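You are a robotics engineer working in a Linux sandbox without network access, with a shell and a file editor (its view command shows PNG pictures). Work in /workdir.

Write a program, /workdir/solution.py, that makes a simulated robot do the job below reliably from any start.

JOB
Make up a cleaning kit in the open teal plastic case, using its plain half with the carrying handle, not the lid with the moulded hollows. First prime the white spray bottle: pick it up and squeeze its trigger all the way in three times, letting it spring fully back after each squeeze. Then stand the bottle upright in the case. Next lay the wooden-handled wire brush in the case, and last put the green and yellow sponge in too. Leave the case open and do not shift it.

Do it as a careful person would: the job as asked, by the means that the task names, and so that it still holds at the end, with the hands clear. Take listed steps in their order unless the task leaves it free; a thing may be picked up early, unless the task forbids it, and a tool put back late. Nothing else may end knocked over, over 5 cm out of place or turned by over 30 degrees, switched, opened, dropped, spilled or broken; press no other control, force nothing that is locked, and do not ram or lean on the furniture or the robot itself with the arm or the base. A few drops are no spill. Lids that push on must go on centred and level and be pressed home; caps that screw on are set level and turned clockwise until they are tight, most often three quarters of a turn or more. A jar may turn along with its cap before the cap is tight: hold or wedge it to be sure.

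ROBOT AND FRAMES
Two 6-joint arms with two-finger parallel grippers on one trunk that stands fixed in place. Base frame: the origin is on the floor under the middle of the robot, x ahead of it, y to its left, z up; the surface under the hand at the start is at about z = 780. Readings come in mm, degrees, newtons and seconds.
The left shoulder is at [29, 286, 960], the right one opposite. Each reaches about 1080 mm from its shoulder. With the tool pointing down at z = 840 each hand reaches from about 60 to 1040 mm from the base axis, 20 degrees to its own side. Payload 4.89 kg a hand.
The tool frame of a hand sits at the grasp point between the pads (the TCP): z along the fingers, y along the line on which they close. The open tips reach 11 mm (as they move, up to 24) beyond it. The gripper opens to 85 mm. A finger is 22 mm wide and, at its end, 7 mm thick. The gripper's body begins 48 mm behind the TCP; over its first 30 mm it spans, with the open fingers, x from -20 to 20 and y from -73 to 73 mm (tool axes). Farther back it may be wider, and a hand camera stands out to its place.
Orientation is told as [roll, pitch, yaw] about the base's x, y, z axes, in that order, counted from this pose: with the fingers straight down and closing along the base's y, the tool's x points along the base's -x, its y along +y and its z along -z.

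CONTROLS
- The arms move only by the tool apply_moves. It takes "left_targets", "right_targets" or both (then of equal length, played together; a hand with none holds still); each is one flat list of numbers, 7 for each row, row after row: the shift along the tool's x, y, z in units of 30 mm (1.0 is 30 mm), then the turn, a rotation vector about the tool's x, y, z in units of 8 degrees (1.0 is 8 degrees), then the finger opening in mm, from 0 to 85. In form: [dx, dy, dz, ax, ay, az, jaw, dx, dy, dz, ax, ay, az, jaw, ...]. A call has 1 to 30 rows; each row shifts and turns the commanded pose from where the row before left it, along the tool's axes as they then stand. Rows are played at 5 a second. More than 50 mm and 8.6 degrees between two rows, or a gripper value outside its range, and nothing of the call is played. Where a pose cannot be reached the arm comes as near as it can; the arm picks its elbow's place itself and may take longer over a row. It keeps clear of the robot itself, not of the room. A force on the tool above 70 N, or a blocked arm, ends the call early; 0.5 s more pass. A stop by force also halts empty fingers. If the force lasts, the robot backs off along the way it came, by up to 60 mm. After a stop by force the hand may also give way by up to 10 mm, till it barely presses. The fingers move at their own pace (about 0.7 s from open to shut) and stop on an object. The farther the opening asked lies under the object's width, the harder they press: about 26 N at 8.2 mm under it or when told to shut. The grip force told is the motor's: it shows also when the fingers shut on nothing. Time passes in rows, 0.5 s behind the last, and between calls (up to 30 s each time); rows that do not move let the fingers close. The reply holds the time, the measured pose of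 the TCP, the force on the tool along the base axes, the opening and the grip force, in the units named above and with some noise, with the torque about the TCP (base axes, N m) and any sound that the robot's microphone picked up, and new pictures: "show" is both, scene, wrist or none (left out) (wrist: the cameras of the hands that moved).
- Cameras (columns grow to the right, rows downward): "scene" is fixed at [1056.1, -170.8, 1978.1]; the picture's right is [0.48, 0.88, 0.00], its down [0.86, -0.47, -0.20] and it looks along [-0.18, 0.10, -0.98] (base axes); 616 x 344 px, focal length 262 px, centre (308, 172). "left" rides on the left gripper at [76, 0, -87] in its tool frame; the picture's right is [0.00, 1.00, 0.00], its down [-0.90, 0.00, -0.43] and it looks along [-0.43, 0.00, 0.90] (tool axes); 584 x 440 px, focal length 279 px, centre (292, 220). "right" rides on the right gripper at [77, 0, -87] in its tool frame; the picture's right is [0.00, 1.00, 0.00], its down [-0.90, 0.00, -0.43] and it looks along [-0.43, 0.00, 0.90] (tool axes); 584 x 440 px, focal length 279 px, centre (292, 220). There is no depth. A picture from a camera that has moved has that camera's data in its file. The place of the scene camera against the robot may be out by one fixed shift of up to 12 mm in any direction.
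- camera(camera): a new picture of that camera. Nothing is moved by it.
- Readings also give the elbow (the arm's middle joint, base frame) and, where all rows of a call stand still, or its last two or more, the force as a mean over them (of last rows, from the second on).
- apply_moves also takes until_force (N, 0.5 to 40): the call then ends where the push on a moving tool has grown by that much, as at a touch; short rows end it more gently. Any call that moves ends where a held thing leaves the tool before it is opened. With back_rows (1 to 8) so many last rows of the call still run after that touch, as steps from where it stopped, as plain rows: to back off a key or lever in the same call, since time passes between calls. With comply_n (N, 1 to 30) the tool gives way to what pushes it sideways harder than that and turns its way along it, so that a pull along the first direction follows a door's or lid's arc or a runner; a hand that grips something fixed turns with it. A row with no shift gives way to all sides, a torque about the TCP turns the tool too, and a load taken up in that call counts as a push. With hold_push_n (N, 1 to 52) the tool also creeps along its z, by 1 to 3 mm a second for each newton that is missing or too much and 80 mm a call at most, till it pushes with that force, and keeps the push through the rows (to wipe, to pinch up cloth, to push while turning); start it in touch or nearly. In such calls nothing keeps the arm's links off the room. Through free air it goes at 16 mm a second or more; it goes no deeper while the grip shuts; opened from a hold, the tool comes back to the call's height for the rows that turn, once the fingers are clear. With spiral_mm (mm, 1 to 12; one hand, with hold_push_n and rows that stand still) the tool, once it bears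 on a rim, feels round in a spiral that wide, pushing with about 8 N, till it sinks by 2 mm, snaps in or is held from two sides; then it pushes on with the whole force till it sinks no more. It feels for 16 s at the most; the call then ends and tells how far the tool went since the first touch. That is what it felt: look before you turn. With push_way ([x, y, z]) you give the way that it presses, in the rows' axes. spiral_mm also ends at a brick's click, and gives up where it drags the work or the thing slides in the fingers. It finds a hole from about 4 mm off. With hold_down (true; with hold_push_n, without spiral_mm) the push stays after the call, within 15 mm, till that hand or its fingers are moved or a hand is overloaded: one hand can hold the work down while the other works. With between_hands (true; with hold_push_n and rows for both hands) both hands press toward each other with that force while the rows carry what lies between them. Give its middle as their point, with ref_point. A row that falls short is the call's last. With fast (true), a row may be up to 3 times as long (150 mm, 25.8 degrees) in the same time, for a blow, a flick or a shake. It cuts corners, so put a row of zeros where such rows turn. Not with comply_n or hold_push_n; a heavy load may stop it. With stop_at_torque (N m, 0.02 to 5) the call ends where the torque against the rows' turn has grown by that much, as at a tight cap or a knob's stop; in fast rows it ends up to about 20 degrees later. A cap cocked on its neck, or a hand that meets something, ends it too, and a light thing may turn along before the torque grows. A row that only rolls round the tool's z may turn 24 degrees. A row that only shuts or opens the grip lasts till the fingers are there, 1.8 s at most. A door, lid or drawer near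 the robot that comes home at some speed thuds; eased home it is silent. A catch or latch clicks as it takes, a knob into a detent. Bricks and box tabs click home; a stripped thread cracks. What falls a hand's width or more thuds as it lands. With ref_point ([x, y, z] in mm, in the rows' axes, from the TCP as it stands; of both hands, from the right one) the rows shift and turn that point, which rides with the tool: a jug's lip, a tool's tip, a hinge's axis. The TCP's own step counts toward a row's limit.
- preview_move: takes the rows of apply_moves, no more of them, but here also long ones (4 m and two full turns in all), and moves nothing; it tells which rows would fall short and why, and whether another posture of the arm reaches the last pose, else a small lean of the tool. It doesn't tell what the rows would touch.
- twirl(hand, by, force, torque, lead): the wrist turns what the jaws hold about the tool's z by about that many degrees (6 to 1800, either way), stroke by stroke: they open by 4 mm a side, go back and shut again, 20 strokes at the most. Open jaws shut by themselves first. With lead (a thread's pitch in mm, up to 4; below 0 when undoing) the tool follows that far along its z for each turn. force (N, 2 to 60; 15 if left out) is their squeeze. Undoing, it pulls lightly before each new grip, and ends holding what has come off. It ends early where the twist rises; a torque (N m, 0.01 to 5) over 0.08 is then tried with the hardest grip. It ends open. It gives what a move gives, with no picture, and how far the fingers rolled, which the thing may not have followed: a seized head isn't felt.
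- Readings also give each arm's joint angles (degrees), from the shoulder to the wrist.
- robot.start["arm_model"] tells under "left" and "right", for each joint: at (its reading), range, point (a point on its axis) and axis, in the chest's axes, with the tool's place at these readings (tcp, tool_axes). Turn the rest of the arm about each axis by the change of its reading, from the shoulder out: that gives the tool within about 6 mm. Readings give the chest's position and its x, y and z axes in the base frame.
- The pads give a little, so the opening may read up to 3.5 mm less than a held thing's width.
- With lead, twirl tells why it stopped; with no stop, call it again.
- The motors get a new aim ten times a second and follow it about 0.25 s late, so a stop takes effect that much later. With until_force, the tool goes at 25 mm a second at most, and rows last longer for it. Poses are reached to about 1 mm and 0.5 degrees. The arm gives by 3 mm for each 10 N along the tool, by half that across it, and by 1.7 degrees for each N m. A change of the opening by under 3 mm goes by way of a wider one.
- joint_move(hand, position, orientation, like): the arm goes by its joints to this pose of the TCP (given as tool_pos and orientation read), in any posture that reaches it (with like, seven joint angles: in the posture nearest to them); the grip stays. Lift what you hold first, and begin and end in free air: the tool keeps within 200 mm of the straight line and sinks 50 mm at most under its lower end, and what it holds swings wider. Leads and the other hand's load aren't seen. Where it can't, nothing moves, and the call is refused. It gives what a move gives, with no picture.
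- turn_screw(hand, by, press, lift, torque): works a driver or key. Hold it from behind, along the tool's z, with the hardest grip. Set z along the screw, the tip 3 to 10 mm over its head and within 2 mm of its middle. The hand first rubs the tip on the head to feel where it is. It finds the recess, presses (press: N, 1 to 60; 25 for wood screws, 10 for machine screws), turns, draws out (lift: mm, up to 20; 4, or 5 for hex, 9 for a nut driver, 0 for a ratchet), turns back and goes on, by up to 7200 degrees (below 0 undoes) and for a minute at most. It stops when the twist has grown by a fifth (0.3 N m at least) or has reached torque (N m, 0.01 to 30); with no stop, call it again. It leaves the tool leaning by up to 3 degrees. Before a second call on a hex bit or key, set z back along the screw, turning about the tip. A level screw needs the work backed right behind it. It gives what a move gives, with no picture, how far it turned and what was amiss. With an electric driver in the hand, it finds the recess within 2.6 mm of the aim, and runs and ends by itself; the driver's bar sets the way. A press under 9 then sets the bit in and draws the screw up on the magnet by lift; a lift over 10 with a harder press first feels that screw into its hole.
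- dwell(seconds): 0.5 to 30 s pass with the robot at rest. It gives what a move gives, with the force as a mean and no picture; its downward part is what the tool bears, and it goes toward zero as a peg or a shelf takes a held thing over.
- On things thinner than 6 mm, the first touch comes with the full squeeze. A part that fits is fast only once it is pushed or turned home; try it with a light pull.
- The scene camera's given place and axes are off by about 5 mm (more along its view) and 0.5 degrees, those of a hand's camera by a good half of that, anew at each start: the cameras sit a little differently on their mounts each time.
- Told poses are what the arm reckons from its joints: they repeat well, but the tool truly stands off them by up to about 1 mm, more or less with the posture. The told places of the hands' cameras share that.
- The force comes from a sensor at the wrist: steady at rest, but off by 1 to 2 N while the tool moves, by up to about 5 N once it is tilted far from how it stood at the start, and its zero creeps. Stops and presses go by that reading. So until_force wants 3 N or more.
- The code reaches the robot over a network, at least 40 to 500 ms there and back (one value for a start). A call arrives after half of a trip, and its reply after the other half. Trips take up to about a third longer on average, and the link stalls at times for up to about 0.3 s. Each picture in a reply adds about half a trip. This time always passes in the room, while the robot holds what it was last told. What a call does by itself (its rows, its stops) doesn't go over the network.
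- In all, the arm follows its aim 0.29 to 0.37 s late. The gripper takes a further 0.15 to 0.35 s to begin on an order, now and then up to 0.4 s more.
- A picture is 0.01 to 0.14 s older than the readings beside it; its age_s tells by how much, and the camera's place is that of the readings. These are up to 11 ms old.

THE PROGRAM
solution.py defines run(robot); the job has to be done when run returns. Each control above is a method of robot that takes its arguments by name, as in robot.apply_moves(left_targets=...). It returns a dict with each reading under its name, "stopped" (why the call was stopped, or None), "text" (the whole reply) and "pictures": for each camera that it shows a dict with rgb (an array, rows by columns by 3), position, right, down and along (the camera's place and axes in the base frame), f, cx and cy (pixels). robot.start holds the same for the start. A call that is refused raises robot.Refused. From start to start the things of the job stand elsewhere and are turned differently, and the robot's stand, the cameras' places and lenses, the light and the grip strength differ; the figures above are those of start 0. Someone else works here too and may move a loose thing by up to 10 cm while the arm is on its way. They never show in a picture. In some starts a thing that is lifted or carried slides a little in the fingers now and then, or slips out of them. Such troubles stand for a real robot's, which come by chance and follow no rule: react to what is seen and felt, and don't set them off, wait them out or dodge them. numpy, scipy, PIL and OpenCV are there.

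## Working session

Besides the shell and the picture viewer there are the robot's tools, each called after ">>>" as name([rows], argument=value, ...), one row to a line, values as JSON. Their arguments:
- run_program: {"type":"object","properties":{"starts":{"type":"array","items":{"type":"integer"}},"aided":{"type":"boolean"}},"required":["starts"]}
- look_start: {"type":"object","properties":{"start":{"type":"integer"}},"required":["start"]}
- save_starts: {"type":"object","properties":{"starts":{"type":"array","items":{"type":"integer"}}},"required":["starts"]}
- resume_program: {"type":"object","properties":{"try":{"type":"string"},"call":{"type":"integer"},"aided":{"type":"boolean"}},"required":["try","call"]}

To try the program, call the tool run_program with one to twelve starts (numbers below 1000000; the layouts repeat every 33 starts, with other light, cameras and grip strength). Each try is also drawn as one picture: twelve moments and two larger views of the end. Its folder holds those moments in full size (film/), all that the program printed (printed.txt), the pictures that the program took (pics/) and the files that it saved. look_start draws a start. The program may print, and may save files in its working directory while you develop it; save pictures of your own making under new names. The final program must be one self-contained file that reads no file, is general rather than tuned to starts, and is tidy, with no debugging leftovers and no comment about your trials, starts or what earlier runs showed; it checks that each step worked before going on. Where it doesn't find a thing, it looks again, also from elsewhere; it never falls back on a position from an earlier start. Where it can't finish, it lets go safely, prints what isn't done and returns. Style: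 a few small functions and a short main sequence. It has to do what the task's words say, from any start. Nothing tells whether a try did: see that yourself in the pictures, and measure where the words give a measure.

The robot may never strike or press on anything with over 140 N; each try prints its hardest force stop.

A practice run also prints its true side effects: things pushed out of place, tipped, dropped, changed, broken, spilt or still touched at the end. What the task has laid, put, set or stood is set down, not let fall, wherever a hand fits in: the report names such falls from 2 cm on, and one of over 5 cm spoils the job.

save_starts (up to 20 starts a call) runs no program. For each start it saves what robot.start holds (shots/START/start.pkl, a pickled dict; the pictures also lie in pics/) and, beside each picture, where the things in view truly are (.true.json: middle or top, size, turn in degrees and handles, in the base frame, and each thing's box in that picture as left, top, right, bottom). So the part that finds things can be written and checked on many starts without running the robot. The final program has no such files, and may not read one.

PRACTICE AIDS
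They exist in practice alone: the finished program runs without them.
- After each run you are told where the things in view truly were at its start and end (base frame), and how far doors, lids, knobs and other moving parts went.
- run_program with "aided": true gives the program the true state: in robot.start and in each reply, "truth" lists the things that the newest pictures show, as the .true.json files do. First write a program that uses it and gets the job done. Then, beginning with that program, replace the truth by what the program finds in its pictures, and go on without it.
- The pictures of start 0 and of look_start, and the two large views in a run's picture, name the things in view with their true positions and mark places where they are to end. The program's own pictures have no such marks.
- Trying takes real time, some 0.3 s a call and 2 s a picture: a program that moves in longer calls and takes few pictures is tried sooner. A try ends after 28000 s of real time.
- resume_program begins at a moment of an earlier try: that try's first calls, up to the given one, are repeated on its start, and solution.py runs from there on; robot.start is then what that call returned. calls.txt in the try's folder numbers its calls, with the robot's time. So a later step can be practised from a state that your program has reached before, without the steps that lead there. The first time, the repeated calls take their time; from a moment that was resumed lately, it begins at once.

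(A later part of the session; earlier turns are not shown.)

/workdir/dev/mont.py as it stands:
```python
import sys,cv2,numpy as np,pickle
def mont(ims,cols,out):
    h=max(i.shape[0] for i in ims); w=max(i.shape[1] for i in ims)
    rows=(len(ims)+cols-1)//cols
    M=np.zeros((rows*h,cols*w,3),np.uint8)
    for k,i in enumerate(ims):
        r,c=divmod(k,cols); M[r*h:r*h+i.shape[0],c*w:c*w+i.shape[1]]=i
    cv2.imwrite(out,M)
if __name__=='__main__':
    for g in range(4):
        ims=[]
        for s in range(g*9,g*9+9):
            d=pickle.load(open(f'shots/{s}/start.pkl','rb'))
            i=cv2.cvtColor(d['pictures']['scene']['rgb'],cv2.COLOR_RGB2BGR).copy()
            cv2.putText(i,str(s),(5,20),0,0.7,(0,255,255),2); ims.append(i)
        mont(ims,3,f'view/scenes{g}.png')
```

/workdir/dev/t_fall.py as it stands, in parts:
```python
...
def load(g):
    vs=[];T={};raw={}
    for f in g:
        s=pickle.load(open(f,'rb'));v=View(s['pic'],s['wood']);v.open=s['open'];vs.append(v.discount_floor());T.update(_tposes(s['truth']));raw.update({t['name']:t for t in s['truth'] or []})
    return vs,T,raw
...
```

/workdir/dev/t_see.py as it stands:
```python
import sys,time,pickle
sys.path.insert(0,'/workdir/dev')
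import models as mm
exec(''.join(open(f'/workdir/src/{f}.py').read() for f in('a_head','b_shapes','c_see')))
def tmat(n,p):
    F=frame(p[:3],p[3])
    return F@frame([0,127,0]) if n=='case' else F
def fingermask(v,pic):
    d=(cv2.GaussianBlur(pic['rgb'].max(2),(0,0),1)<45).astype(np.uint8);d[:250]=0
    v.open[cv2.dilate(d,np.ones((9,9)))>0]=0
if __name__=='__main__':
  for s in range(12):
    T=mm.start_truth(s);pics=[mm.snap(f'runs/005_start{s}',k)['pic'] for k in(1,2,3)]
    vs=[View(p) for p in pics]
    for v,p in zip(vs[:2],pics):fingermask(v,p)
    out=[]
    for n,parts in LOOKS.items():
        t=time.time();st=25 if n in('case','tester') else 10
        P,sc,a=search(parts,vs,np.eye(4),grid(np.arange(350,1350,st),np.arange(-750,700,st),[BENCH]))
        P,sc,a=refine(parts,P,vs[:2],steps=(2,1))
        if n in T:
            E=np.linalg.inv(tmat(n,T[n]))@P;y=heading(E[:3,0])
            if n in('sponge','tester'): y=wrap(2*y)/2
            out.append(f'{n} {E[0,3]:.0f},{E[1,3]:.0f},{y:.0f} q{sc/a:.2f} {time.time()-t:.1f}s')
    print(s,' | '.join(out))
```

```bash
cd /workdir; cat src/f_steps.py; cat dev/wrap.py; ls dev; ls
```

```text
# ---------------------------------------------------------------- finding things

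def over_floor(cell, name, pose):
    """Whether a thing at this pose is within the walls of the case's plain half, seen from above."""
    middle = thing_balls(name)[:, :3].mean(0)
    x, y, _ = apply(np.linalg.inv(cell.things["case"]) @ pose, [middle])[0] - FLOOR
    return abs(x) < 150 and abs(y) < 105


def search_fallen(cell, name, spots):
    """The best fit of a thing that has fallen: it may lie any way up, or lean on something."""
    spots = spots[np.linalg.norm(spots - cell.things[name][:3, 3], axis=1) < 400]
    spots = np.vstack([spots + [0, 0, up] for up in (0, 35, 70)])
    fit = best_fit(search(parts, cell.overview, spots) for parts in [LOOKS[name], *TOPPLED[name]])
    if fit.pose is None:
        return fit
    leaning = refine(fit.parts, fit.pose, cell.overview, LEANING)
    ground = BENCH + FLOOR[2] * over_floor(cell, name, leaning.pose)
    level = refine(fit.parts, levelled(leaning.pose, ground), cell.overview)
    return level if level.evidence > .8 * leaning.evidence else leaning


def find(cell, name):
    """Look for a thing all over the bench. Tells whether it shows."""
    spacing = 10 if name in ORDER else 25
    spots = grid(np.arange(350, 1250, spacing), np.arange(-700, 700, spacing), [BENCH])
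    fit = search_fallen(cell, name, spots) if name in cell.dropped else search(LOOKS[name], cell.overview, spots)
    if not convincing(fit, 150, .15):
        return False
    cell.things[name] = refine(fit.parts, fit.pose, cell.overview, steps=(2, 1)).pose
    cell.looks[name] = fit.parts
    return True


def measure(cell, name, view):
    """Correct a thing's pose from close by."""
    fit = refine(cell.looks[name], cell.things[name], [view])
    if not convincing(fit) or np.abs(apply(fit.pose - cell.things[name], thing_balls(name)[:, :3])).max() > 30:
        raise Trouble(f"the {name} is not where it was expected")
    cell.things[name] = fit.pose


def inspect_case(cell):
    """Look down into the case with the empty right hand, and see that what was packed is still there."""
    middle = apply(cell.things["case"], [FLOOR])[0]
    bearing = heading(middle - shoulder("right"))
    away = frame(yaw=bearing)[:2, 0]
    poses = tool([(*(middle[:2] - gap * away), 1170, bearing, gap / 10) for gap in range(80, 481, 40)])
    cell.travel("right", poses[np.argmax(room("right", poses, 85, cell.things) >= ROOMY)], 85)
    view = cell.look("right")
    measure(cell, "case", view)
    cell.overview.append(view.discount_floor())
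    for name in sorted(cell.packed):
        fit = refine(cell.looks[name], cell.things[name], [view])
        if fit.evidence < 0 or not over_floor(cell, name, fit.pose):
            cell.packed.remove(name)
            cell.dropped.add(name)


def survey(cell):
    """Find all that is not yet packed, looking from other places for anything that does not show."""
    cell.overview, found = [], set()
    for _ in LOOKOUTS:
        for hand, lookout in zip(SIDE, next(cell.lookouts)):
            cell.travel(hand, tool(lookout), 85)
        cell.overview += [cell.look(camera).discount_floor() for camera in ("left", "right", "scene")]
        if "case" not in found and find(cell, "case"):
            found.add("case")
            inspect_case(cell)
        if "case" in found:
            found |= {name for name in LOOKS if name not in found | cell.packed and find(cell, name)}
        missing = [name for name in ("case", *ORDER) if name not in found | cell.packed]
        if not missing:
            return
    raise Trouble(f"cannot see the {missing[0]}")


def free_places(cell, name, spots, yaws):
    """Those of these places for a thing where the bench is bare."""
    places = frame(np.insert(spots, 2, BENCH, axis=1)[:, None], yaws).reshape(-1, 4, 4)
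    x0, x1, y0, y1 = SOLIDS[name][0][:4]
    ground = apply(places, grid(np.linspace(x0 - 25, x1 + 25, 11), np.linspace(y0 - 25, y1 + 25, 5), [0]))
    bare = (np.max([view.sample("wood", ground) for view in cell.overview], 0) > 0).mean(-1) > .85
    places = places[bare & (clearance(moved_balls(places, thing_balls(name)), without(cell.things, name)) >= ROOMY)]
    if not len(places):
        raise Trouble(f"no free place on the bench for the {name}")
    return places


# ---------------------------------------------------------------- handling things

def take_hold(cell, hand, name, hold, skew=0):
    """Grip a thing after a last look at it. Closing the fingers turns a skewed one square."""
    jaws = JAWS[name]
    cell.park(OTHER[hand])
    cell.travel(hand, shifted(cell.things[name] @ frame(yaw=skew) @ hold, HOVER), jaws.take)
    measure(cell, name, cell.look(hand))
    grasp = cell.things[name] @ frame(yaw=skew) @ hold
    cell.go(hand, shifted(grasp, HOVER))
    if cell.feel(hand, grasp, 4) > 8:
        raise Trouble(f"the fingers met something on the way down to the {name}")
    cell.grip(hand, jaws.grip)
    if not jaws.least < cell.width(hand) < jaws.most or cell.readings[f"{hand}_grasp_force"] < 1.5:
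        raise Trouble(f"the fingers did not close properly on the {name}")


def pick_up(cell, hand, name, hold, skew=0):
    take_hold(cell, hand, name, hold, skew)
    cell.loads[hand] = name, hold
    del cell.things[name]
    cell.go(hand, shifted(cell.pose(hand), LIFT))


def set_down(cell, hand, place):
    """Lower the load until it rests at this place, let go, and see that it stays."""
    name, hold = cell.loads[hand]
    goal, above = place @ hold, cell.pose(hand)[2, 3] - (place @ hold)[2, 3]
    cell.go(hand, shifted(goal, above))
    if cell.feel(hand, shifted(goal, -15), 22) > 55:
        cell.things["obstacle"] = place
        cell.go(hand, shifted(goal, above))
        raise Trouble(f"the {name} met something on the way down")
    del cell.loads[hand]
    cell.things[name] = place
    cell.dropped.add(name)          # till it has been seen to stay
    cell.grip(hand, max(JAWS[name].release, cell.width(hand) + 12))
    cell.go(hand, shifted(goal, HOVER))
    measure(cell, name, cell.look(hand))
    cell.dropped.remove(name)


def rising(lying, swing, steps):
    """Poses of the fallen bottle as it is raised over its foot and swung round meanwhile."""
    share, slope = eased(steps), np.degrees(np.arcsin(lying[2, 0]))
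    return levelled(lying, lying[2, 3]) @ frame((0, 0, 0), swing * share ** 2, -slope - (90 - slope) * share)


def stand_up(cell):
    """Take the fallen bottle by its collar and stand it on its foot."""
    name, others = "fallen bottle", without(cell.things, "bottle")

    def margin(plan):
        hand, hold, swing = plan
        bottles = rising(cell.things["bottle"], swing, 10)
        poses = bottles @ hold
        poses = np.array([shifted(poses[0], HOVER), *poses, shifted(poses[-1], back=HOVER)])
        return min(room(hand, poses, JAWS[name].take, others).min(),
                   clearance(moved_balls(bottles[3:], thing_balls(name)), others).min()) - abs(swing) / 20

    hand, hold, swing = max(product(SIDE, GRASPS[name], range(-135, 136, 15)), key=margin)
    if margin((hand, hold, swing)) < 4 * LAST_RESORT:
        raise Trouble("neither hand can stand the fallen bottle up")
    cell.things[name], cell.looks[name] = cell.things.pop("bottle"), cell.looks["bottle"]
    try:
        take_hold(cell, hand, name, hold)
        cell.follow(hand, rising(cell.things[name], swing, 45) @ hold)
        cell.grip(hand, JAWS[name].release)
        cell.go(hand, shifted(cell.pose(hand), back=HOVER))
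    finally:
        cell.things["bottle"] = rising(cell.things.pop(name), swing, 2)[-1] @ ON_ITS_SIDE[0]


def worth(margin):
    """Room is worth having up to a point, while a tight fit counts heavily against a plan."""
    return np.minimum(margin, 14) + 5 * np.minimum(margin - TIGHT, 0)


def bring_round(cell, name, holds, fitness, least):
    """Move a thing to a free place where the right hand gets it better, if that gives over `least` of room."""
    things, jaw, skews = cell.things, JAWS[name].take, np.array(SKEWS[name])
    places = free_places(cell, name, grid(range(520, 801, 40), range(-240, 201, 40)), np.arange(0, 360, 20))
    onward = np.minimum(working_room("right", name, places, holds, things, jaw), fitness + 8).max(1)
    effort = np.linalg.norm((places - things[name])[:, :3], axis=1) @ [.5, 0, 0, .003]
    plans = []
    for hand in SIDE:
        taking = working_room(hand, name, things[name] @ frame(yaw=skews), GRASPS[name], things, jaw)
        ease = taking - np.abs(skews)[:, None] / 4
        putting = np.minimum(working_room(hand, name, places, GRASPS[name], things, jaw), onward[:, None])
        merit = worth(ease.max(0)) + worth(putting - 6) - effort[:, None] - awkwardness(GRASPS[name])
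        place, hold = np.unravel_index(merit.argmax(), merit.shape)
        skew = ease[:, hold].argmax()
        margin = min(taking[skew, hold], putting[place, hold])
        plans.append((merit.max(), margin, hand, GRASPS[name][hold], skews[skew], places[place]))
    _, margin, hand, hold, skew, place = max(plans, key=lambda plan: plan[0])
    if margin > least:
        pick_up(cell, hand, name, hold, skew)
        cell.travel(hand, shifted(place @ hold, LIFT))
        set_down(cell, hand, place)


def unpacked(cell):
    return [name for name in ORDER if name not in cell.packed]


def fetch(cell, name):
    """Get a thing into the right hand, held in a way that suits the case."""
    holds = GRASPS[name][GRASPS[name][:, 0, 2] > -.01] if name == "bottle" else GRASPS[name]
    fitness = plan_berths(unpacked(cell), holds, cell.things)[1].max(0, initial=-99)

    def best_hold():
        taking = working_room("right", name, cell.things[name][None], holds, cell.things, JAWS[name].take)[0]
        margin = np.minimum(fitness, taking)
        best = np.argmax(worth(margin) + (fitness + taking) / 20 - awkwardness(holds))
        return holds[best], margin[best]

    hold, margin = best_hold()
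    if margin < min(fitness.max() - 2, 6):
        bring_round(cell, name, holds, fitness, max(margin + 2, LAST_RESORT))
        hold, margin = best_hold()
    if margin < LAST_RESORT:
        raise Trouble(f"no room to get the {name} into the case")
    pick_up(cell, "right", name, hold)


def stow(cell, name):
    """Set the thing in the right hand down in the case, leaving room for those that follow."""
    hold = cell.loads["right"][1]
    places, margin = plan_berths(unpacked(cell), hold[None], cell.things)
    if margin.max(initial=-99) < LAST_RESORT:
        raise Trouble(f"no room in the case for the {name} as it is held")
    place = places[margin.argmax()]
    cell.travel("right", shifted(place @ hold, HOVER))
    set_down(cell, "right", place)
    cell.packed.add(name)


# ---------------------------------------------------------------- priming

def pinch_frame(ahead, back=0):
    """The left hand's frame in the bottle's, with the collar and the trigger between its pads."""
    return shifted(tool((ahead, 0, 205, -90, 85)), back=back)


def priming_place(cell):
    """A place just above the bench where both hands get at the bottle and the nozzle points away."""
    hold = cell.loads["right"][1]
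    places = free_places(cell, "bottle", grid(range(500, 861, 30), range(-240, 241, 30)), np.arange(-40, 71, 10))
    places = np.concatenate([shifted(places, LIFT + up) for up in (0, 60, 120)])
    margins = [room("left", places @ pinch_frame(16, back), 85, cell.things) for back in (0, 60, 120)]
    margin = np.min([room("right", places @ hold, 30, cell.things), *margins], 0)
    off_centre = np.linalg.norm(places[:, :3, 3] - [650, -60, BENCH], axis=1) + 3 * np.abs(heading(places[:, :3, 0]) - 20)
    return places[(worth(margin - 4) - places[:, 2, 3] / 10 - off_centre / 50).argmax()]


def straighten(cell, place):
    """See with the left camera how the bottle has slid or swung between the pads, and make up for it."""
    fit = refine(NECK_AND_TRIGGER, cell.load_pose("right"), [cell.look("left")], BETWEEN_PADS, (8, 4, 2, 1, .5))
    hold = np.linalg.inv(fit.pose) @ cell.pose("right")
    if not convincing(fit):
        raise Trouble("the bottle does not sit in the hand as expected")
    cell.loads["right"] = "bottle", hold
    if hold[2, 3] > 270:
        raise Trouble("the bottle has slid down to the fingertips")
    cell.go("right", place @ hold)


def squeeze(cell):
    """Pinch the trigger home against the collar, keeping the rear pad still, and let it spring back."""
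    bottle = cell.load_pose("right")
    stroke = np.array([bottle @ pinch_frame(ahead, back) for ahead, back in ((15, 7), (13, 8), (11, 9), (9.5, 10))])
    cell.follow("left", stroke[[0, 0, 1, 1, 2, 2, 3, 3, 3, 3]], [63, 63, 59, 59, 55, 55, 50, 50, 35, 35])
    cell.grip("left", 35)
    went_home = 44 < cell.width("left") < 56
    cell.squeezes += went_home
    cell.follow("left", stroke[[3, 2, 2, 1, 1, 0, 0, 0]], [55, 55, 59, 59, 63, 63, 76, 76])
    cell.grip("left", 85)
    if not went_home:
        raise Trouble("the trigger did not go all the way in")


def prime(cell):
    place = priming_place(cell)
    cell.travel("right", place @ cell.loads["right"][1])
    cell.travel("left", place @ pinch_frame(16, 120), 85)
    straighten(cell, place)
    while cell.squeezes < 3:
        if cell.feel("left", cell.load_pose("right") @ pinch_frame(16, 6), 0) > 4:
            raise Trouble("the left hand met something on its way to the trigger")
        squeeze(cell)
        cell.go("left", place @ pinch_frame(16, 120))
        straighten(cell, place)
    cell.park("left")


# ---------------------------------------------------------------- the job

def put_aside(cell, hand):
    """Set the load down right below the hand or, failing that, at the nearest free place."""
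    name, hold = cell.loads[hand]
    here = cell.load_pose(hand)
    place = levelled(here, BENCH + FLOOR[2] * over_floor(cell, name, here))
    if min(clearance(moved_balls(place, thing_balls(name)), cell.things),
           room(hand, (place @ hold)[None], JAWS[name].release, cell.things)[0]) < LAST_RESORT:
        places = free_places(cell, name, grid(range(480, 901, 30), range(-300, 301, 30)), heading(here[:3, :1].T))
        margin = working_room(hand, name, places, hold[None], cell.things, JAWS[name].release)[:, 0]
        place = places[(worth(margin) - np.linalg.norm((places - here)[:, :3, 3], axis=1) / 30).argmax()]
        cell.park(OTHER[hand])
        cell.travel(hand, shifted(place @ hold, LIFT))
    set_down(cell, hand, place)


def let_go(cell):
    """Draw the empty hands clear of the things and set down what is still held."""
    for hand in SIDE:
        if hand not in cell.loads and cell.pose(hand)[2, 3] < BENCH + 380:
            cell.grip(hand, min(cell.width(hand) + 20, 85))
            cell.withdraw(hand)
    for hand in list(cell.loads):
        put_aside(cell, hand)
    cell.things.pop("obstacle", None)


def pack(cell):
    """Do whatever is left of the job."""
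    survey(cell)
    if cell.looks["bottle"] is not LOOKS["bottle"]:
        stand_up(cell)
        survey(cell)
    for name in unpacked(cell):
        fetch(cell, name)
        if name == "bottle" and cell.squeezes < 3:
            prime(cell)
        stow(cell, name)
    inspect_case(cell)
    if unpacked(cell):
        raise Trouble(f"the {unpacked(cell)[0]} is no longer where it was put")
    cell.park("right")


def run(robot):
    cell = Cell(robot)
    for attempt in range(12):
        try:
            if attempt:
                let_go(cell)
            pack(cell)
            print("The bottle is primed and the kit is packed.")
            return
        except (Trouble, robot.Refused) as trouble:
            print(f"Setback: {trouble}.")
    with suppress(Trouble, robot.Refused):
        let_go(cell)
    print(f"Not finished: {cell.squeezes} of 3 squeezes made; not packed: {', '.join(unpacked(cell)) or 'nothing'}.")


# ======== dev only
import pickle, time, sys
sys.path.insert(0, '/workdir/dev')
_log = open('log.txt', 'w')
def LOG(*a): print(*a, file=_log, flush=True)
def _unit(az): return np.array([np.cos(np.radians(az)), np.sin(np.radians(az)), 0])
def _tposes(things):
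    T={t['name']:t for t in things or []};o={}
    if 'spray bottle' in T:
        t=T['spray bottle'];a=t['yaw']+180;o['bottle']=frame(np.array(t['centre'])-3.5*_unit(a)-[0,0,135],a),t.get('tilt')
    if 'wire brush' in T:
        t=T['wire brush'];o['brush']=frame(np.array(t['centre'])-[0,0,20],t['yaw']),t.get('tilt')
    if 'sponge' in T:
        t=T['sponge'];c=np.array(t['corners']);e=c[0]-c[1]+c[3]-c[2];f=c[1]-c[2]+c[0]-c[3]
        if np.hypot(*f[:2])>np.hypot(*e[:2]):e=f
        o['sponge']=frame(np.array(t['centre'])-[0,0,16],heading(e)),t.get('tilt')
    if 'tool case' in T:
        t=T['tool case'];o['case']=frame(np.array(t['centre'])+151*_unit(t['yaw']+90)-[0,0,36],t['yaw']),t.get('tilt')
    return o
_S = {'n': 0, 'truth': {}, 'calls': 0}
def _err(name, P):
    if name not in _S['truth']: return ''
    T, tilt = _S['truth'][name];c = frame([0,0,{'bottle':135,'brush':20,'sponge':16}.get(name,0)])
    E = np.linalg.inv(T @ c) @ P @ c; y = heading(E[:3, 0])
    if name == 'sponge': y = wrap(2*y)/2
    return f'ERR {E[:3,3].round(1)} yaw {y:.1f} pitch {-np.degrees(np.arcsin(P[2,0])):.1f} truetilt {tilt}'
class _Robot:
    def __init__(s, r): s.r, s.start, s.Refused = r, r.start, r.Refused
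    def camera(s, camera):
        r = s.r.camera(camera=camera); _S['calls'] += 1; _S['truth'] = {**_S['truth'], **_tposes(r.get('truth'))}; _S['raw'] = r.get('truth')
        _S['pic'] = r['pictures'][camera]
        for t in r.get('truth') or []:
            if t['name'] in ('spray bottle','wire brush','sponge','tool case'):
                c = np.array(t['centre'], float); o = _S.setdefault('last', {}).get(t['name'])
                if o is not None and np.abs(c-o).max() > 12: LOG('  TRUTH', t['name'], o, '->', c, 'yaw', t.get('yaw'), 'tilt', t.get('tilt'))
                _S['last'][t['name']] = c
        return r
    def apply_moves(s, **k):
        r = s.r.apply_moves(**k); _S['calls'] += 1; _S['truth'] = {}; h = 'left' if 'left_targets' in k else 'right'
        P = frame(r[h+'_tool_pos'], *r[h+'_orientation'][::-1]) * [-1, 1, -1, 1]
        snd = [l for l in r['text'].split('\n') if 'heard' in l]
        LOG(f"   #{_S['calls']} t{r['time']} {h[0]} n{len(k[h+'_targets'])//7}{'g' if 'until_force' in k else ''} {hand_pose_of(h,P).round(0).astype(int).tolist()} F{r[h+'_contact_force']} w{r['left_grip_width']}/{r['right_grip_width']} g{r[h+'_grasp_force']}", r['stopped'] or '', *snd)
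        return r
    def dwell(s, **k):
        r = s.r.dwell(**k); _S['calls'] += 1; LOG(f"   #{_S['calls']} dwell w{r['left_grip_width']}/{r['right_grip_width']}", r['stopped'] or ''); return r
    def __getattr__(s, n): return getattr(s.r, n)
_look = Cell.look
def _look2(self, camera):
    v = _look(self, camera); _S['n'] += 1
    pickle.dump({'pic': {**_S['pic'], 'position': v.position}, 'truth': _S['raw'], 'cam': camera, 'open': v.open, 'wood': v.wood, 'things': dict(self.things), 'loads': {h: (l[0], self.load_pose(h)) for h, l in self.loads.items()}, 'tools': {h: self.pose(h) for h in SIDE}}, open(f"snap_{_S['n']:03d}_{camera}.pkl", 'wb'))
    LOG(f"   #{_S['calls']} snap {_S['n']} {camera}")
    return v
Cell.look = _look2
_refine = refine
def refine(parts, pose, views, *a, **k):
    r = _refine(parts, pose, views, *a, **k)
    if k.get('steps') != (12, 6, 3):
        name = [n for n in LOOKS if LOOKS[n] is parts]+[f'{n}~{k}' for n in TOPPLED for k,p in enumerate(TOPPLED[n]) if p is parts]; name = name[0] if name else 'bottle'
        D = np.linalg.inv(pose) @ r[0]
        LOG(f'  fit {name} q{r[1]/max(r[2],1):.2f} a{r[2]:.0f} at {r[0][:3,3].round(0)} {heading(r[0][:3,0]):.0f} moved {D[:3,3].round(1)} {heading(D[:3,0]):.1f}', _err(name, r[0]))
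    return r
def _trace(f):
    def g(*a, **k):
        t = time.process_time()
        LOG(f.__name__, *[x for x in a if isinstance(x, (str, int, np.integer))])
        try: r = f(*a, **k)
        except Trouble as e: LOG('TROUBLE in', f.__name__, e); raise
        if f.__name__ == 'plan_berths': LOG(f'  margin {r[1].max(initial=-99):.1f} cpu {time.process_time()-t:.1f}')
        return r
    return g
for _n in 'survey take_hold set_down bring_round fetch squeeze prime stow plan_berths let_go put_aside stand_up'.split():
    if _n in globals(): globals()[_n] = _trace(globals()[_n])
_run = run
def run(robot):
    import os
    r = _Robot(robot)
    if robot.start.get('time', 0) > 1 or os.path.exists('/workdir/dev/preset.py'):
        exec(open('/workdir/dev/preset.py').read(), globals()); preset(r)
    _run(r)
calpics.pkl
coll.py
d_plan_old.py
e1.py
e2.py
e3.py
e4.py
holds.py
kin.py
lg.sh
lib0.py
models.py
mont.py
preset_fallen.py
px.pkl
reach.py
rect.py
scat.py
snaps.py
src_010
sub.py
summ.py
sv.py
t_24.py
t_cal.py
t_cal2.py
t_dims.py
t_dims2.py
t_dims3.py
t_dims4.py
t_dims5.py
t_fall.py
t_fit.py
t_plan.py
t_px.py
t_q.py
t_r.py
t_see.py
t_see2.py
t_stand.py
t_wood.py
v1.py
v2.py
v3.py
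v4.py
wrap.py
build.sh
dev
log.txt
pics
runs
shots
solution.py
src
start0
view
```

```bash
cd /workdir; cat dev/t_px.py; echo ------; cat dev/t_fall.py; echo -----; cat dev/t_q.py; echo ----; cat dev/t_fit.py; echo ---; cat dev/t_see2.py; echo ---; cat dev/lg.sh; cat dev/sv.py; ls runs | head -80; du -sh runs shots
```

```text
from coll import *
rng=np.random.default_rng(0);P=[];N=[];ids=[]
def mask(v,parts,pose):
    m=np.zeros(v.open.shape,np.uint8)
    for c,k in parts:
        px,d=v.project(apply(pose,k))
        if d.min()>15 and abs(px).max()<5000:cv2.fillConvexPoly(m,cv2.convexHull(np.int32(16*px)),1,shift=4)
    return m
seen={}
for v,T in collect(['007*','010*','011*','013*']):
    run=v.f.split('/')[3];seen[run]=seen.get(run,0)+1
    if v.s['cam']=='scene' or 'brush' not in T or v.s['loads'] or (T['brush'][1] or 0)>3 or v.axes[2,2]>-.6 or seen[run]>26:continue
    t=tone_of(v);m=mask(v,LOOKS['brush'][:2],T['brush'][0]);ok=v.open>0
    bm=mask(v,LOOKS['bottle'],T['bottle'][0]) if 'bottle' in T else 0*m
    ok&=cv2.dilate(bm,np.ones((9,9)))==0
    pos=(cv2.erode(m,np.ones((5,5)))>0)&ok
    if pos.sum()<150:continue
    w=cv2.morphologyEx(np.uint8(v.evidence['wood']>0),cv2.MORPH_OPEN,np.ones((9,9)))
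    if not w.any():continue
    hull=cv2.fillConvexPoly(0*w,cv2.convexHull(cv2.findNonZero(w)),1)>0
    neg=(cv2.dilate(m,np.ones((11,11)))==0)&ok&(hull|(cv2.dilate(m,np.ones((61,61)))>0))
    P.append(t[pos][rng.integers(pos.sum(),size=300)]);N.append(t[neg][rng.integers(neg.sum(),size=1500)]);ids.append(v.f)
pickle.dump((np.array(P),np.array(N),ids),open('px.pkl','wb'));print(len(P))
P=np.vstack(P);N=np.vstack(N);ims=[]
for lo,hi in((.3,.7),(.7,.9),(.9,1.05),(1.05,1.2),(1.2,1.4),(1.4,3)):
    im=np.zeros((120,100,3))
    for X,ch in((P,2),(N,1)):
        x=X[(X[:,2]>lo)&(X[:,2]<=hi)];h=np.histogram2d(x[:,1],x[:,0],(120,100),((-.3,.3),(-.2,.3)))[0]/len(X)
        im[...,ch]=np.clip(np.log1p(h*1e5)/6,0,1)*255
    im=cv2.resize(np.uint8(im[::-1]),None,fx=4,fy=4,interpolation=0);im[240]=128;im[:,160]=128;im[:,-1]=255
    for k in range(-3,4):im[min(max(240-80*k,0),479),155:165]=255;im[235:245,min(max(160+80*k,0),399)]=255
    cv2.putText(im,f'{lo}-{hi}',(5,20),0,.7,(255,255,255),2);ims.append(im)
cv2.imwrite('/workdir/view/a.png',np.vstack([np.hstack(ims[:3]),np.hstack(ims[3:])]))
------
import sys,glob,pickle,time,types
exec(''.join(open(f'/workdir/src/{f}.py').read() for f in('a_head','b_shapes','c_see','d_plan','e_cell','f_steps')))
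src=open('/workdir/dev/wrap.py').read();exec(src[src.index('def _unit'):src.index('_S = {')])
def groups(run):
    fs=sorted(glob.glob(f'/workdir/runs/{run}/snap*'))
    return [fs[k-2:k+2] for k,f in enumerate(fs) if 'scene' in f and k+1<len(fs) and 'right' in fs[k+1]]
def load(g):
    vs=[];T={};raw={}
    for f in g:
        s=pickle.load(open(f,'rb'));v=View(s['pic'],s['wood']);v.open=s['open'];vs.append(v.discount_floor());T.update(_tposes(s['truth']));raw.update({t['name']:t for t in s['truth'] or []})
    return vs,T,raw
if __name__=='__main__':
  for a in sys.argv[1:]:
    run,ks=a.split(':')
    for k in ks.split(','):
        g=groups(run)[int(k)];vs,T,raw=load(g);out=[]
        for n,tn,h in(('bottle','spray bottle',135),('brush','wire brush',20),('sponge','sponge',16)):
            if n not in T:continue
            c=types.SimpleNamespace(overview=vs,things={'case':T['case'][0],n:frame((*T[n][0][:2,3]+[60,-50],BENCH))})
            t=time.time();f=search_fallen(c,n,grid(np.arange(350,1250,10),np.arange(-700,700,10),[BENCH]))
            kind=[i for i,p in enumerate([LOOKS[n],*TOPPLED[n]]) if p is f.parts][0]
            P=np.vstack([p[1] for p in f.parts]);m=apply(f.pose,[(P.min(0)+P.max(0))/2])[0]
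            out.append(f"{n[:2]}~{kind} tt{raw[tn].get('tilt')} e{(m-raw[tn]['centre']).round().astype(int).tolist()} p{-np.degrees(np.arcsin(f.pose[2,0])):.0f} q{f.evidence/f.area:.2f} {time.time()-t:.0f}s")
        print(run,k,' | '.join(out),flush=True)
-----
from t_fall import *
for a in sys.argv[1:]:
    run,k=a.split(':');g=groups(run)[int(k)];vs,T,raw=load(g);out=[]
    for n in ORDER:
        if n not in T:continue
        P=refine(LOOKS[n],T[n][0],vs).pose
        out.append(n[:2]+' '+' '.join('%.1f/%d'%(e/max(a,1),a) for e,a in(v.match(LOOKS[n],P) for v in vs)))
    print(a,' | '.join(out))
----
from coll import *
import sys
name=sys.argv[1]
for v,T in collect(sys.argv[2:]):
    if v.s['cam']=='scene' or name not in T:continue
    P,t=T[name]
    if v.s['loads']:
        if name=='bottle' and v.s['cam']=='left' and 'right' in v.s['loads']:
            Q,e,a=refine(LOOKS[name][:5],P@frame([4,0,-4]),[v],np.eye(6)[[0,2,4]],(4,2,1,.5));D=np.linalg.inv(P@frame([0,0,135]))@Q@frame([0,0,135])
            print(v.f[14:-4],'HELD',D[:3,3].round(1),'pitch %.1f'%-np.degrees(np.arcsin(Q[2,0])),t,'q%.2f'%(e/a),a)
        continue
    if t or np.linalg.norm(v.position-P[:3,3])>430:continue
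    Q,e,a=refine(LOOKS[name],P@frame([4,-4,0],3),[v]);D=np.linalg.inv(P)@Q
    print(v.f[14:-4],D[:2,3].round(1),heading(D[:3,0]).round(1),'q%.2f'%(e/max(a,1)),a)
---
from t_see import *
data=pickle.load(open('dev/calpics.pkl','rb'))
for s in range(12):
    T=mm.start_truth(s);pics=[p for k,p in data[:24] if k==s]+[mm.snap(f'runs/005_start{s}',3)['pic']]
    vs=[View(p) for p in pics]
    for v,p in zip(vs[:2],pics):fingermask(v,p)
    out=[]
    for n,parts in LOOKS.items():
        t=time.time();st=25 if n in('case','tester') else 10
        P,sc,a=search(parts,vs,np.eye(4),grid(np.arange(350,1350,st),np.arange(-750,700,st),[BENCH]))
        P,sc,a=refine(parts,P,vs[:2],steps=(2,1))
        if n=='tester':T[n]=np.r_[T['sponge'][:3]+[200,164,0],45]
        E=np.linalg.inv(tmat(n,T[n]))@P;y=heading(E[:3,0])
        if n in('sponge','tester'): y=wrap(2*y)/2
        out.append(f'{n} {E[0,3]:.0f},{E[1,3]:.0f},{y:.0f} q{sc/a:.2f} {time.time()-t:.1f}s')
    print(s,' | '.join(out))
---
#!/bin/sh
# condensed log
grep -v -E "TROUBLE in (fetch|stow|bring_round|prime)|^plan_berths|snap .* scene" /workdir/runs/$1/log.txt | sed -e 's/stopped in row \([0-9]*\) ([a-z]* hand): the force on the tool.*got/TOUCH r\1/' -e 's/stopped in row \([0-9]*\) ([a-z]* hand): the held thing left.*one/LEFT r\1/' -e 's/truetilt/tt/' -e 's/  */ /g' -e 's/\. / /g' -e 's/, /,/g' | cut -c1-170
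import sys,glob,pickle,cv2,numpy as np
sys.path.insert(0,'/workdir/dev')
from v3 import *
ims=[]
for a in sys.argv[1:]:
    r,k=a.split(':');c=k.endswith('c');k=int(k.rstrip('c'))
    s=mm.snap(f'/workdir/runs/{r}',k);v=View(s['pic'],s['wood']);v.open=s['open']
    for im in [s['pic']['rgb'][...,::-1].copy()]+([classes(v)] if c else []):
        if s['cam']!='scene':im=im[::-1,::-1].copy()
        cv2.putText(im,a,(5,20),0,.6,(0,255,255),2);ims.append(im)
mont(ims,3 if len(ims) in(3,5,6,9) else 4 if len(ims)>6 else 2,'/workdir/view/a.png')
003_start0
004_start0
005_start0
005_start1
005_start10
005_start11
005_start2
005_start3
005_start4
005_start5
005_start6
005_start7
005_start8
005_start9
006_start0
007_start0
007_start1
007_start2
007_start3
008_start2
009_start2
010_start2
010_start3
010_start4
010_start5
010_start6
010_start7
011_start2
011_start24
011_start4
011_start5
011_start6
011_start7
012_start2
013_start41
013_start42
013_start43
013_start44
013_start45
013_start46
013_start47
013_start48
013_start49
013_start50
013_start51
013_start52
1.7G	runs
131M	shots
```

```bash
cd /workdir; cat dev/coll.py; cat dev/v3.py | head -40; ls runs/013_start42 | head -30; python3 dev/sv.py 013_start42:1c 013_start42:2c 013_start44:1c; echo ok
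```

```text
import glob,pickle,json
from t_see import *
src=open('/workdir/dev/wrap.py').read();exec(src[src.index('def _unit'):src.index('_S = {')])
def collect(pats):
    for pat in pats:
        for f in sorted(glob.glob(f'/workdir/runs/{pat}/snap*')):
            s=pickle.load(open(f,'rb'))
            if 'open' not in s or not s['truth']:continue
            v=View(s['pic'],s['wood']);v.open=s['open'];v.rgb=s['pic']['rgb'];v.f=f;v.s=s
            yield v,_tposes(s['truth'])
def tone_of(v):
    rgb = cv2.GaussianBlur(v.rgb.astype(np.float32), (0, 0), .8) + 3
    tone = np.dstack([np.log(rgb[..., :2] / rgb[..., 1:]), rgb.max(2)]);return (tone - [*v.wood[:2], 0]) / [1, 1, v.wood[2]]
tposes=_tposes

def shots():
    for s in range(40):
        st=pickle.load(open(f'/workdir/shots/{s}/start.pkl','rb'))
        for c in('left','right'):
            v=View(st['pictures'][c]);v.rgb=st['pictures'][c]['rgb'];fingermask(v,st['pictures'][c]);v.s={'loads':{},'cam':c};v.f=f'{s}{c}'
            yield v,tposes(json.load(open(f'/workdir/shots/{s}/pics/000_{c}.true.json'))['things'])
from t_see import *
from mont import mont
PAL={'wood':(60,90,110),'teal':(160,160,0),'pale teal':(255,255,100),'green':(0,200,0),'yellow':(0,230,230),'orange':(0,110,255),'beech':(255,0,255),'white':(255,255,255),'slate':(140,80,80)}
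def classes(v):
    im=np.zeros(v.open.shape+(3,),np.uint8)
    for n,c in PAL.items(): im[v.evidence[n]>0]=c
    im[v.open==0]//=3
    return im
if __name__=='__main__':
    ims=[]
    for s,k in((2,1),(4,1),(8,1),(10,1),(9,1),(10,2)):
        p=mm.snap(f'runs/005_start{s}',k)['pic'];v=View(p);print(s,k,v.wood)
        ims.append(np.vstack([p['rgb'][:330,:,::-1],classes(v)[:330]]))
    mont(ims,3,'view/a.png')
calls.txt
film
film.png
log.txt
pics
printed.txt
snap_001_left.pkl
snap_002_right.pkl
snap_003_scene.pkl
snap_004_right.pkl
snap_005_left.pkl
snap_006_left.pkl
snap_007_right.pkl
snap_008_left.pkl
snap_009_left.pkl
snap_010_left.pkl
snap_011_left.pkl
snap_012_right.pkl
snap_013_right.pkl
snap_014_left.pkl
snap_015_right.pkl
snap_016_scene.pkl
snap_017_right.pkl
snap_018_left.pkl
snap_019_right.pkl
snap_020_scene.pkl
snap_021_left.pkl
snap_022_right.pkl
snap_023_scene.pkl
snap_024_left.pkl
ok
```

View /workdir/view/a.png

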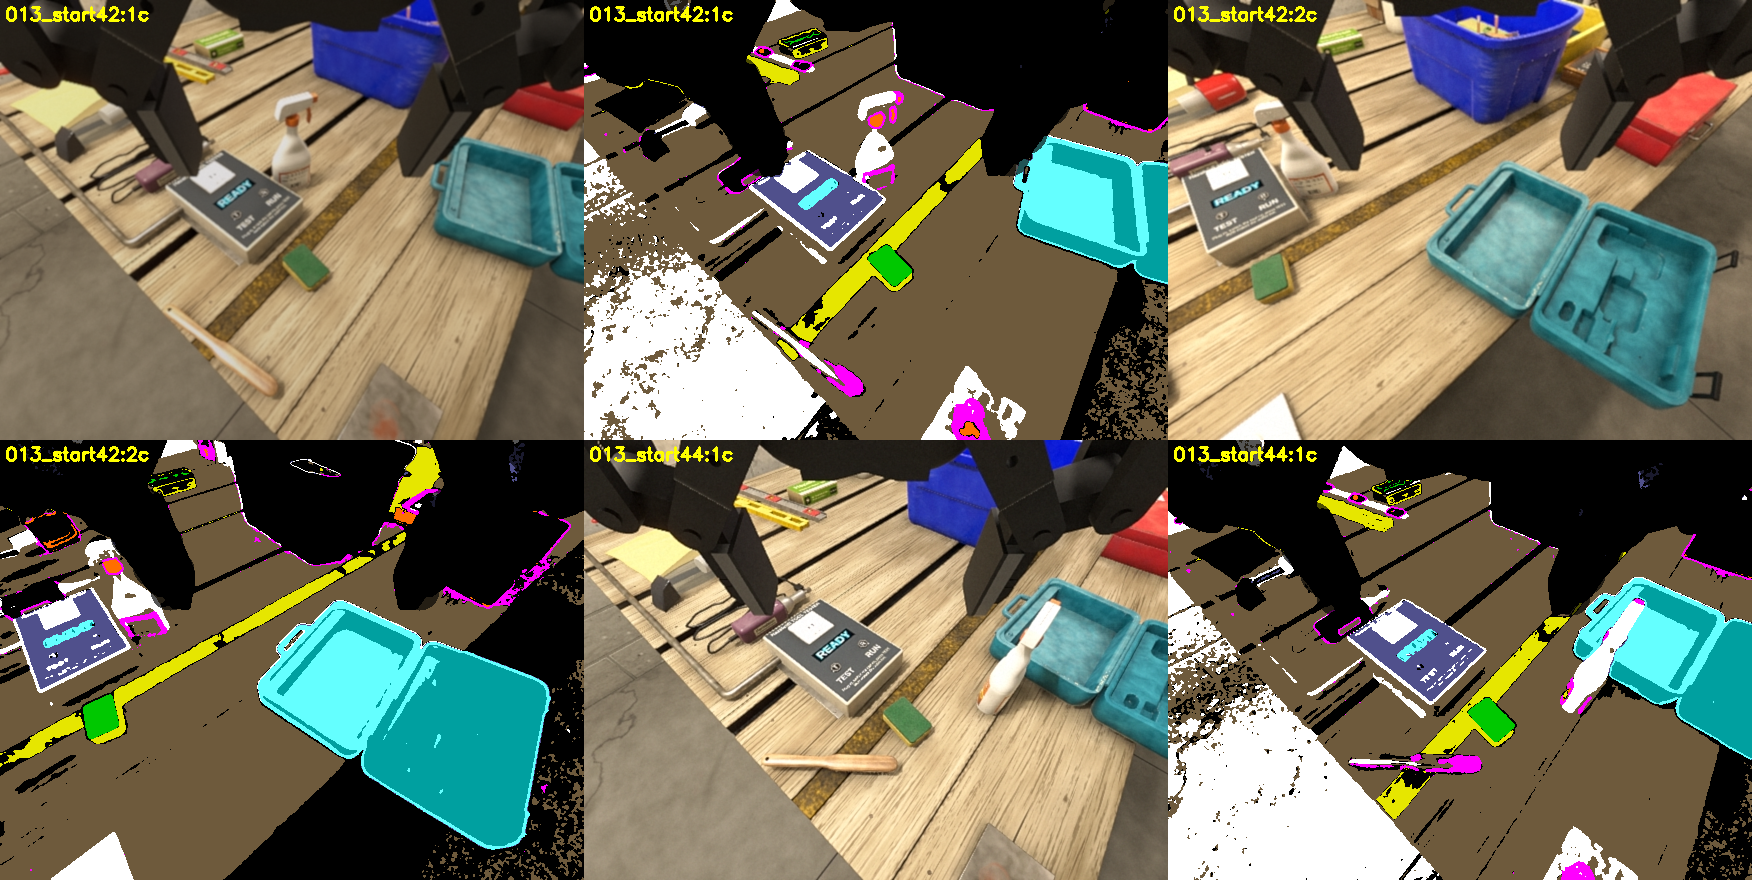

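```bash
cd /workdir/dev; cat > t_px2.py <<'E'
import pickle,numpy as np
P,N,ids=pickle.load(open('px.pkl','rb'))
def old(t):
    t0,t1,b=np.moveaxis(t,-1,0);return (t0>-.01)&(t0<.25)&(t1>-.15)&(t1<.3)&(b>.45)&(t0-.55*t1>.035)
def rep(n,f):
    p=f(P).mean(1);q=f(N).mean(1);print(n,'pos mean %.2f p10 %.2f min %.2f | neg mean %.4f p90 %.4f'%(p.mean(),np.percentile(p,10),p.min(),q.mean(),np.percentile(q,90)))
rep('old',old)
def mk(t0lo,t1lo,blo,pk,hb,ht):
    def f(t):
        t0,t1,b=np.moveaxis(t,-1,0)
        a=(t0>t0lo)&(t0<.25)&(t1>t1lo)&(t1<.3)&(b>blo)&(t0-.55*t1>pk)
        h=(b>hb)&(t1<ht)&(t1>-.3)&(t0>-.13)&(t0<.1)
        return a|h
    return f
for a in [(-.08,-.2,.45,.035,9,0),(-.08,-.2,.7,.035,9,0),(-.01,-.15,.6,.035,1.05,-.08),(-.01,-.15,.6,.035,1.0,-.08),(-.01,-.15,.6,.035,1.0,-.06),(-.01,-.15,.6,.035,1.0,-.05),(-.01,-.15,.6,.03,1.0,-.05),(-.03,-.15,.6,.025,1.0,-.05),(-.03,-.15,.6,.02,1.0,-.05),(-.03,-.15,.6,.03,.95,-.07),(-.03,-.15,.6,.03,1.1,-.04)]:
    rep(a,mk(*a))
E
python3 t_px2.py
```

```text
old pos mean 0.82 p10 0.41 min 0.08 | neg mean 0.0099 p90 0.0173
(-0.08, -0.2, 0.45, 0.035, 9, 0) pos mean 0.83 p10 0.42 min 0.08 | neg mean 0.0121 p90 0.0207
(-0.08, -0.2, 0.7, 0.035, 9, 0) pos mean 0.82 p10 0.41 min 0.05 | neg mean 0.0066 p90 0.0140
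(-0.01, -0.15, 0.6, 0.035, 1.05, -0.08) pos mean 0.86 p10 0.59 min 0.07 | neg mean 0.0179 p90 0.0287
(-0.01, -0.15, 0.6, 0.035, 1.0, -0.08) pos mean 0.86 p10 0.59 min 0.07 | neg mean 0.0199 p90 0.0321
(-0.01, -0.15, 0.6, 0.035, 1.0, -0.06) pos mean 0.87 p10 0.60 min 0.07 | neg mean 0.0218 p90 0.0333
(-0.01, -0.15, 0.6, 0.035, 1.0, -0.05) pos mean 0.87 p10 0.61 min 0.07 | neg mean 0.0260 p90 0.0388
(-0.01, -0.15, 0.6, 0.03, 1.0, -0.05) pos mean 0.89 p10 0.64 min 0.07 | neg mean 0.0284 p90 0.0427
(-0.03, -0.15, 0.6, 0.025, 1.0, -0.05) pos mean 0.90 p10 0.67 min 0.07 | neg mean 0.0341 p90 0.0527
(-0.03, -0.15, 0.6, 0.02, 1.0, -0.05) pos mean 0.91 p10 0.71 min 0.07 | neg mean 0.0425 p90 0.0627
(-0.03, -0.15, 0.6, 0.03, 0.95, -0.07) pos mean 0.88 p10 0.62 min 0.07 | neg mean 0.0263 p90 0.0420
(-0.03, -0.15, 0.6, 0.03, 1.1, -0.04) pos mean 0.89 p10 0.64 min 0.07 | neg mean 0.0339 p90 0.0541
```

```bash
cd /workdir/dev; cat >> t_px2.py <<'E'
f=mk(-.03,-.15,.6,.03,1.0,-.06);p=f(P).mean(1)
import cv2
for k in np.argsort(p)[:24]:print(ids[k][14:],round(p[k],2),np.median(P[k],0).round(2),np.percentile(P[k][:,2],[10,90]).round(2))
E
python3 t_px2.py | tail -24
```

```text
007_start1/snap_010_right.pkl 0.07 [-0.08 -0.2   0.28] [0.27 0.38]
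010_start7/snap_005_right.pkl 0.16 [-0.08 -0.18  0.35] [0.35 0.92]
011_start5/snap_001_left.pkl 0.34 [0.06 0.11 1.15] [1.08 1.15]
011_start5/snap_008_right.pkl 0.34 [0.06 0.11 1.23] [1.13 1.24]
013_start44/snap_009_right.pkl 0.37 [0.02 0.01 1.16] [1.1  1.18]
010_start5/snap_001_left.pkl 0.38 [0.07 0.11 1.14] [1.04 1.15]
013_start44/snap_021_right.pkl 0.41 [0.02 0.02 1.15] [1.09 1.17]
011_start7/snap_005_right.pkl 0.41 [-0.06 -0.15  0.36] [0.34 1.09]
013_start41/snap_014_left.pkl 0.43 [0.06 0.07 1.18] [0.79 1.22]
013_start44/snap_002_right.pkl 0.43 [0.02 0.02 1.15] [1.12 1.15]
013_start42/snap_019_right.pkl 0.44 [0.03 0.01 1.13] [0.93 1.16]
013_start44/snap_020_left.pkl 0.44 [0.05 0.06 1.14] [1.03 1.17]
013_start44/snap_011_left.pkl 0.45 [-0.    0.03  1.15] [1.08 1.16]
013_start41/snap_002_right.pkl 0.52 [-0.01 -0.04  1.17] [1.13 1.18]
013_start44/snap_008_left.pkl 0.53 [0.06 0.07 1.13] [1.02 1.18]
007_start3/snap_004_right.pkl 0.54 [ 0.02 -0.05  1.01] [0.73 1.22]
013_start44/snap_012_right.pkl 0.57 [0.04 0.02 1.15] [1.08 1.17]
010_start3/snap_004_right.pkl 0.58 [ 0.01 -0.04  1.06] [0.74 1.23]
013_start44/snap_024_right.pkl 0.6 [0.05 0.02 1.15] [1.08 1.18]
010_start4/snap_014_left.pkl 0.62 [ 0.01 -0.    1.29] [1.09 1.31]
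013_start44/snap_001_left.pkl 0.63 [0.04 0.04 1.15] [1.01 1.18]
010_start3/snap_012_right.pkl 0.63 [0.08 0.04 1.03] [0.71 1.17]
011_start5/snap_020_right.pkl 0.64 [0.09 0.09 1.09] [0.77 1.15]
013_start44/snap_006_right.pkl 0.64 [0.07 0.04 1.19] [1.02 1.25]
```

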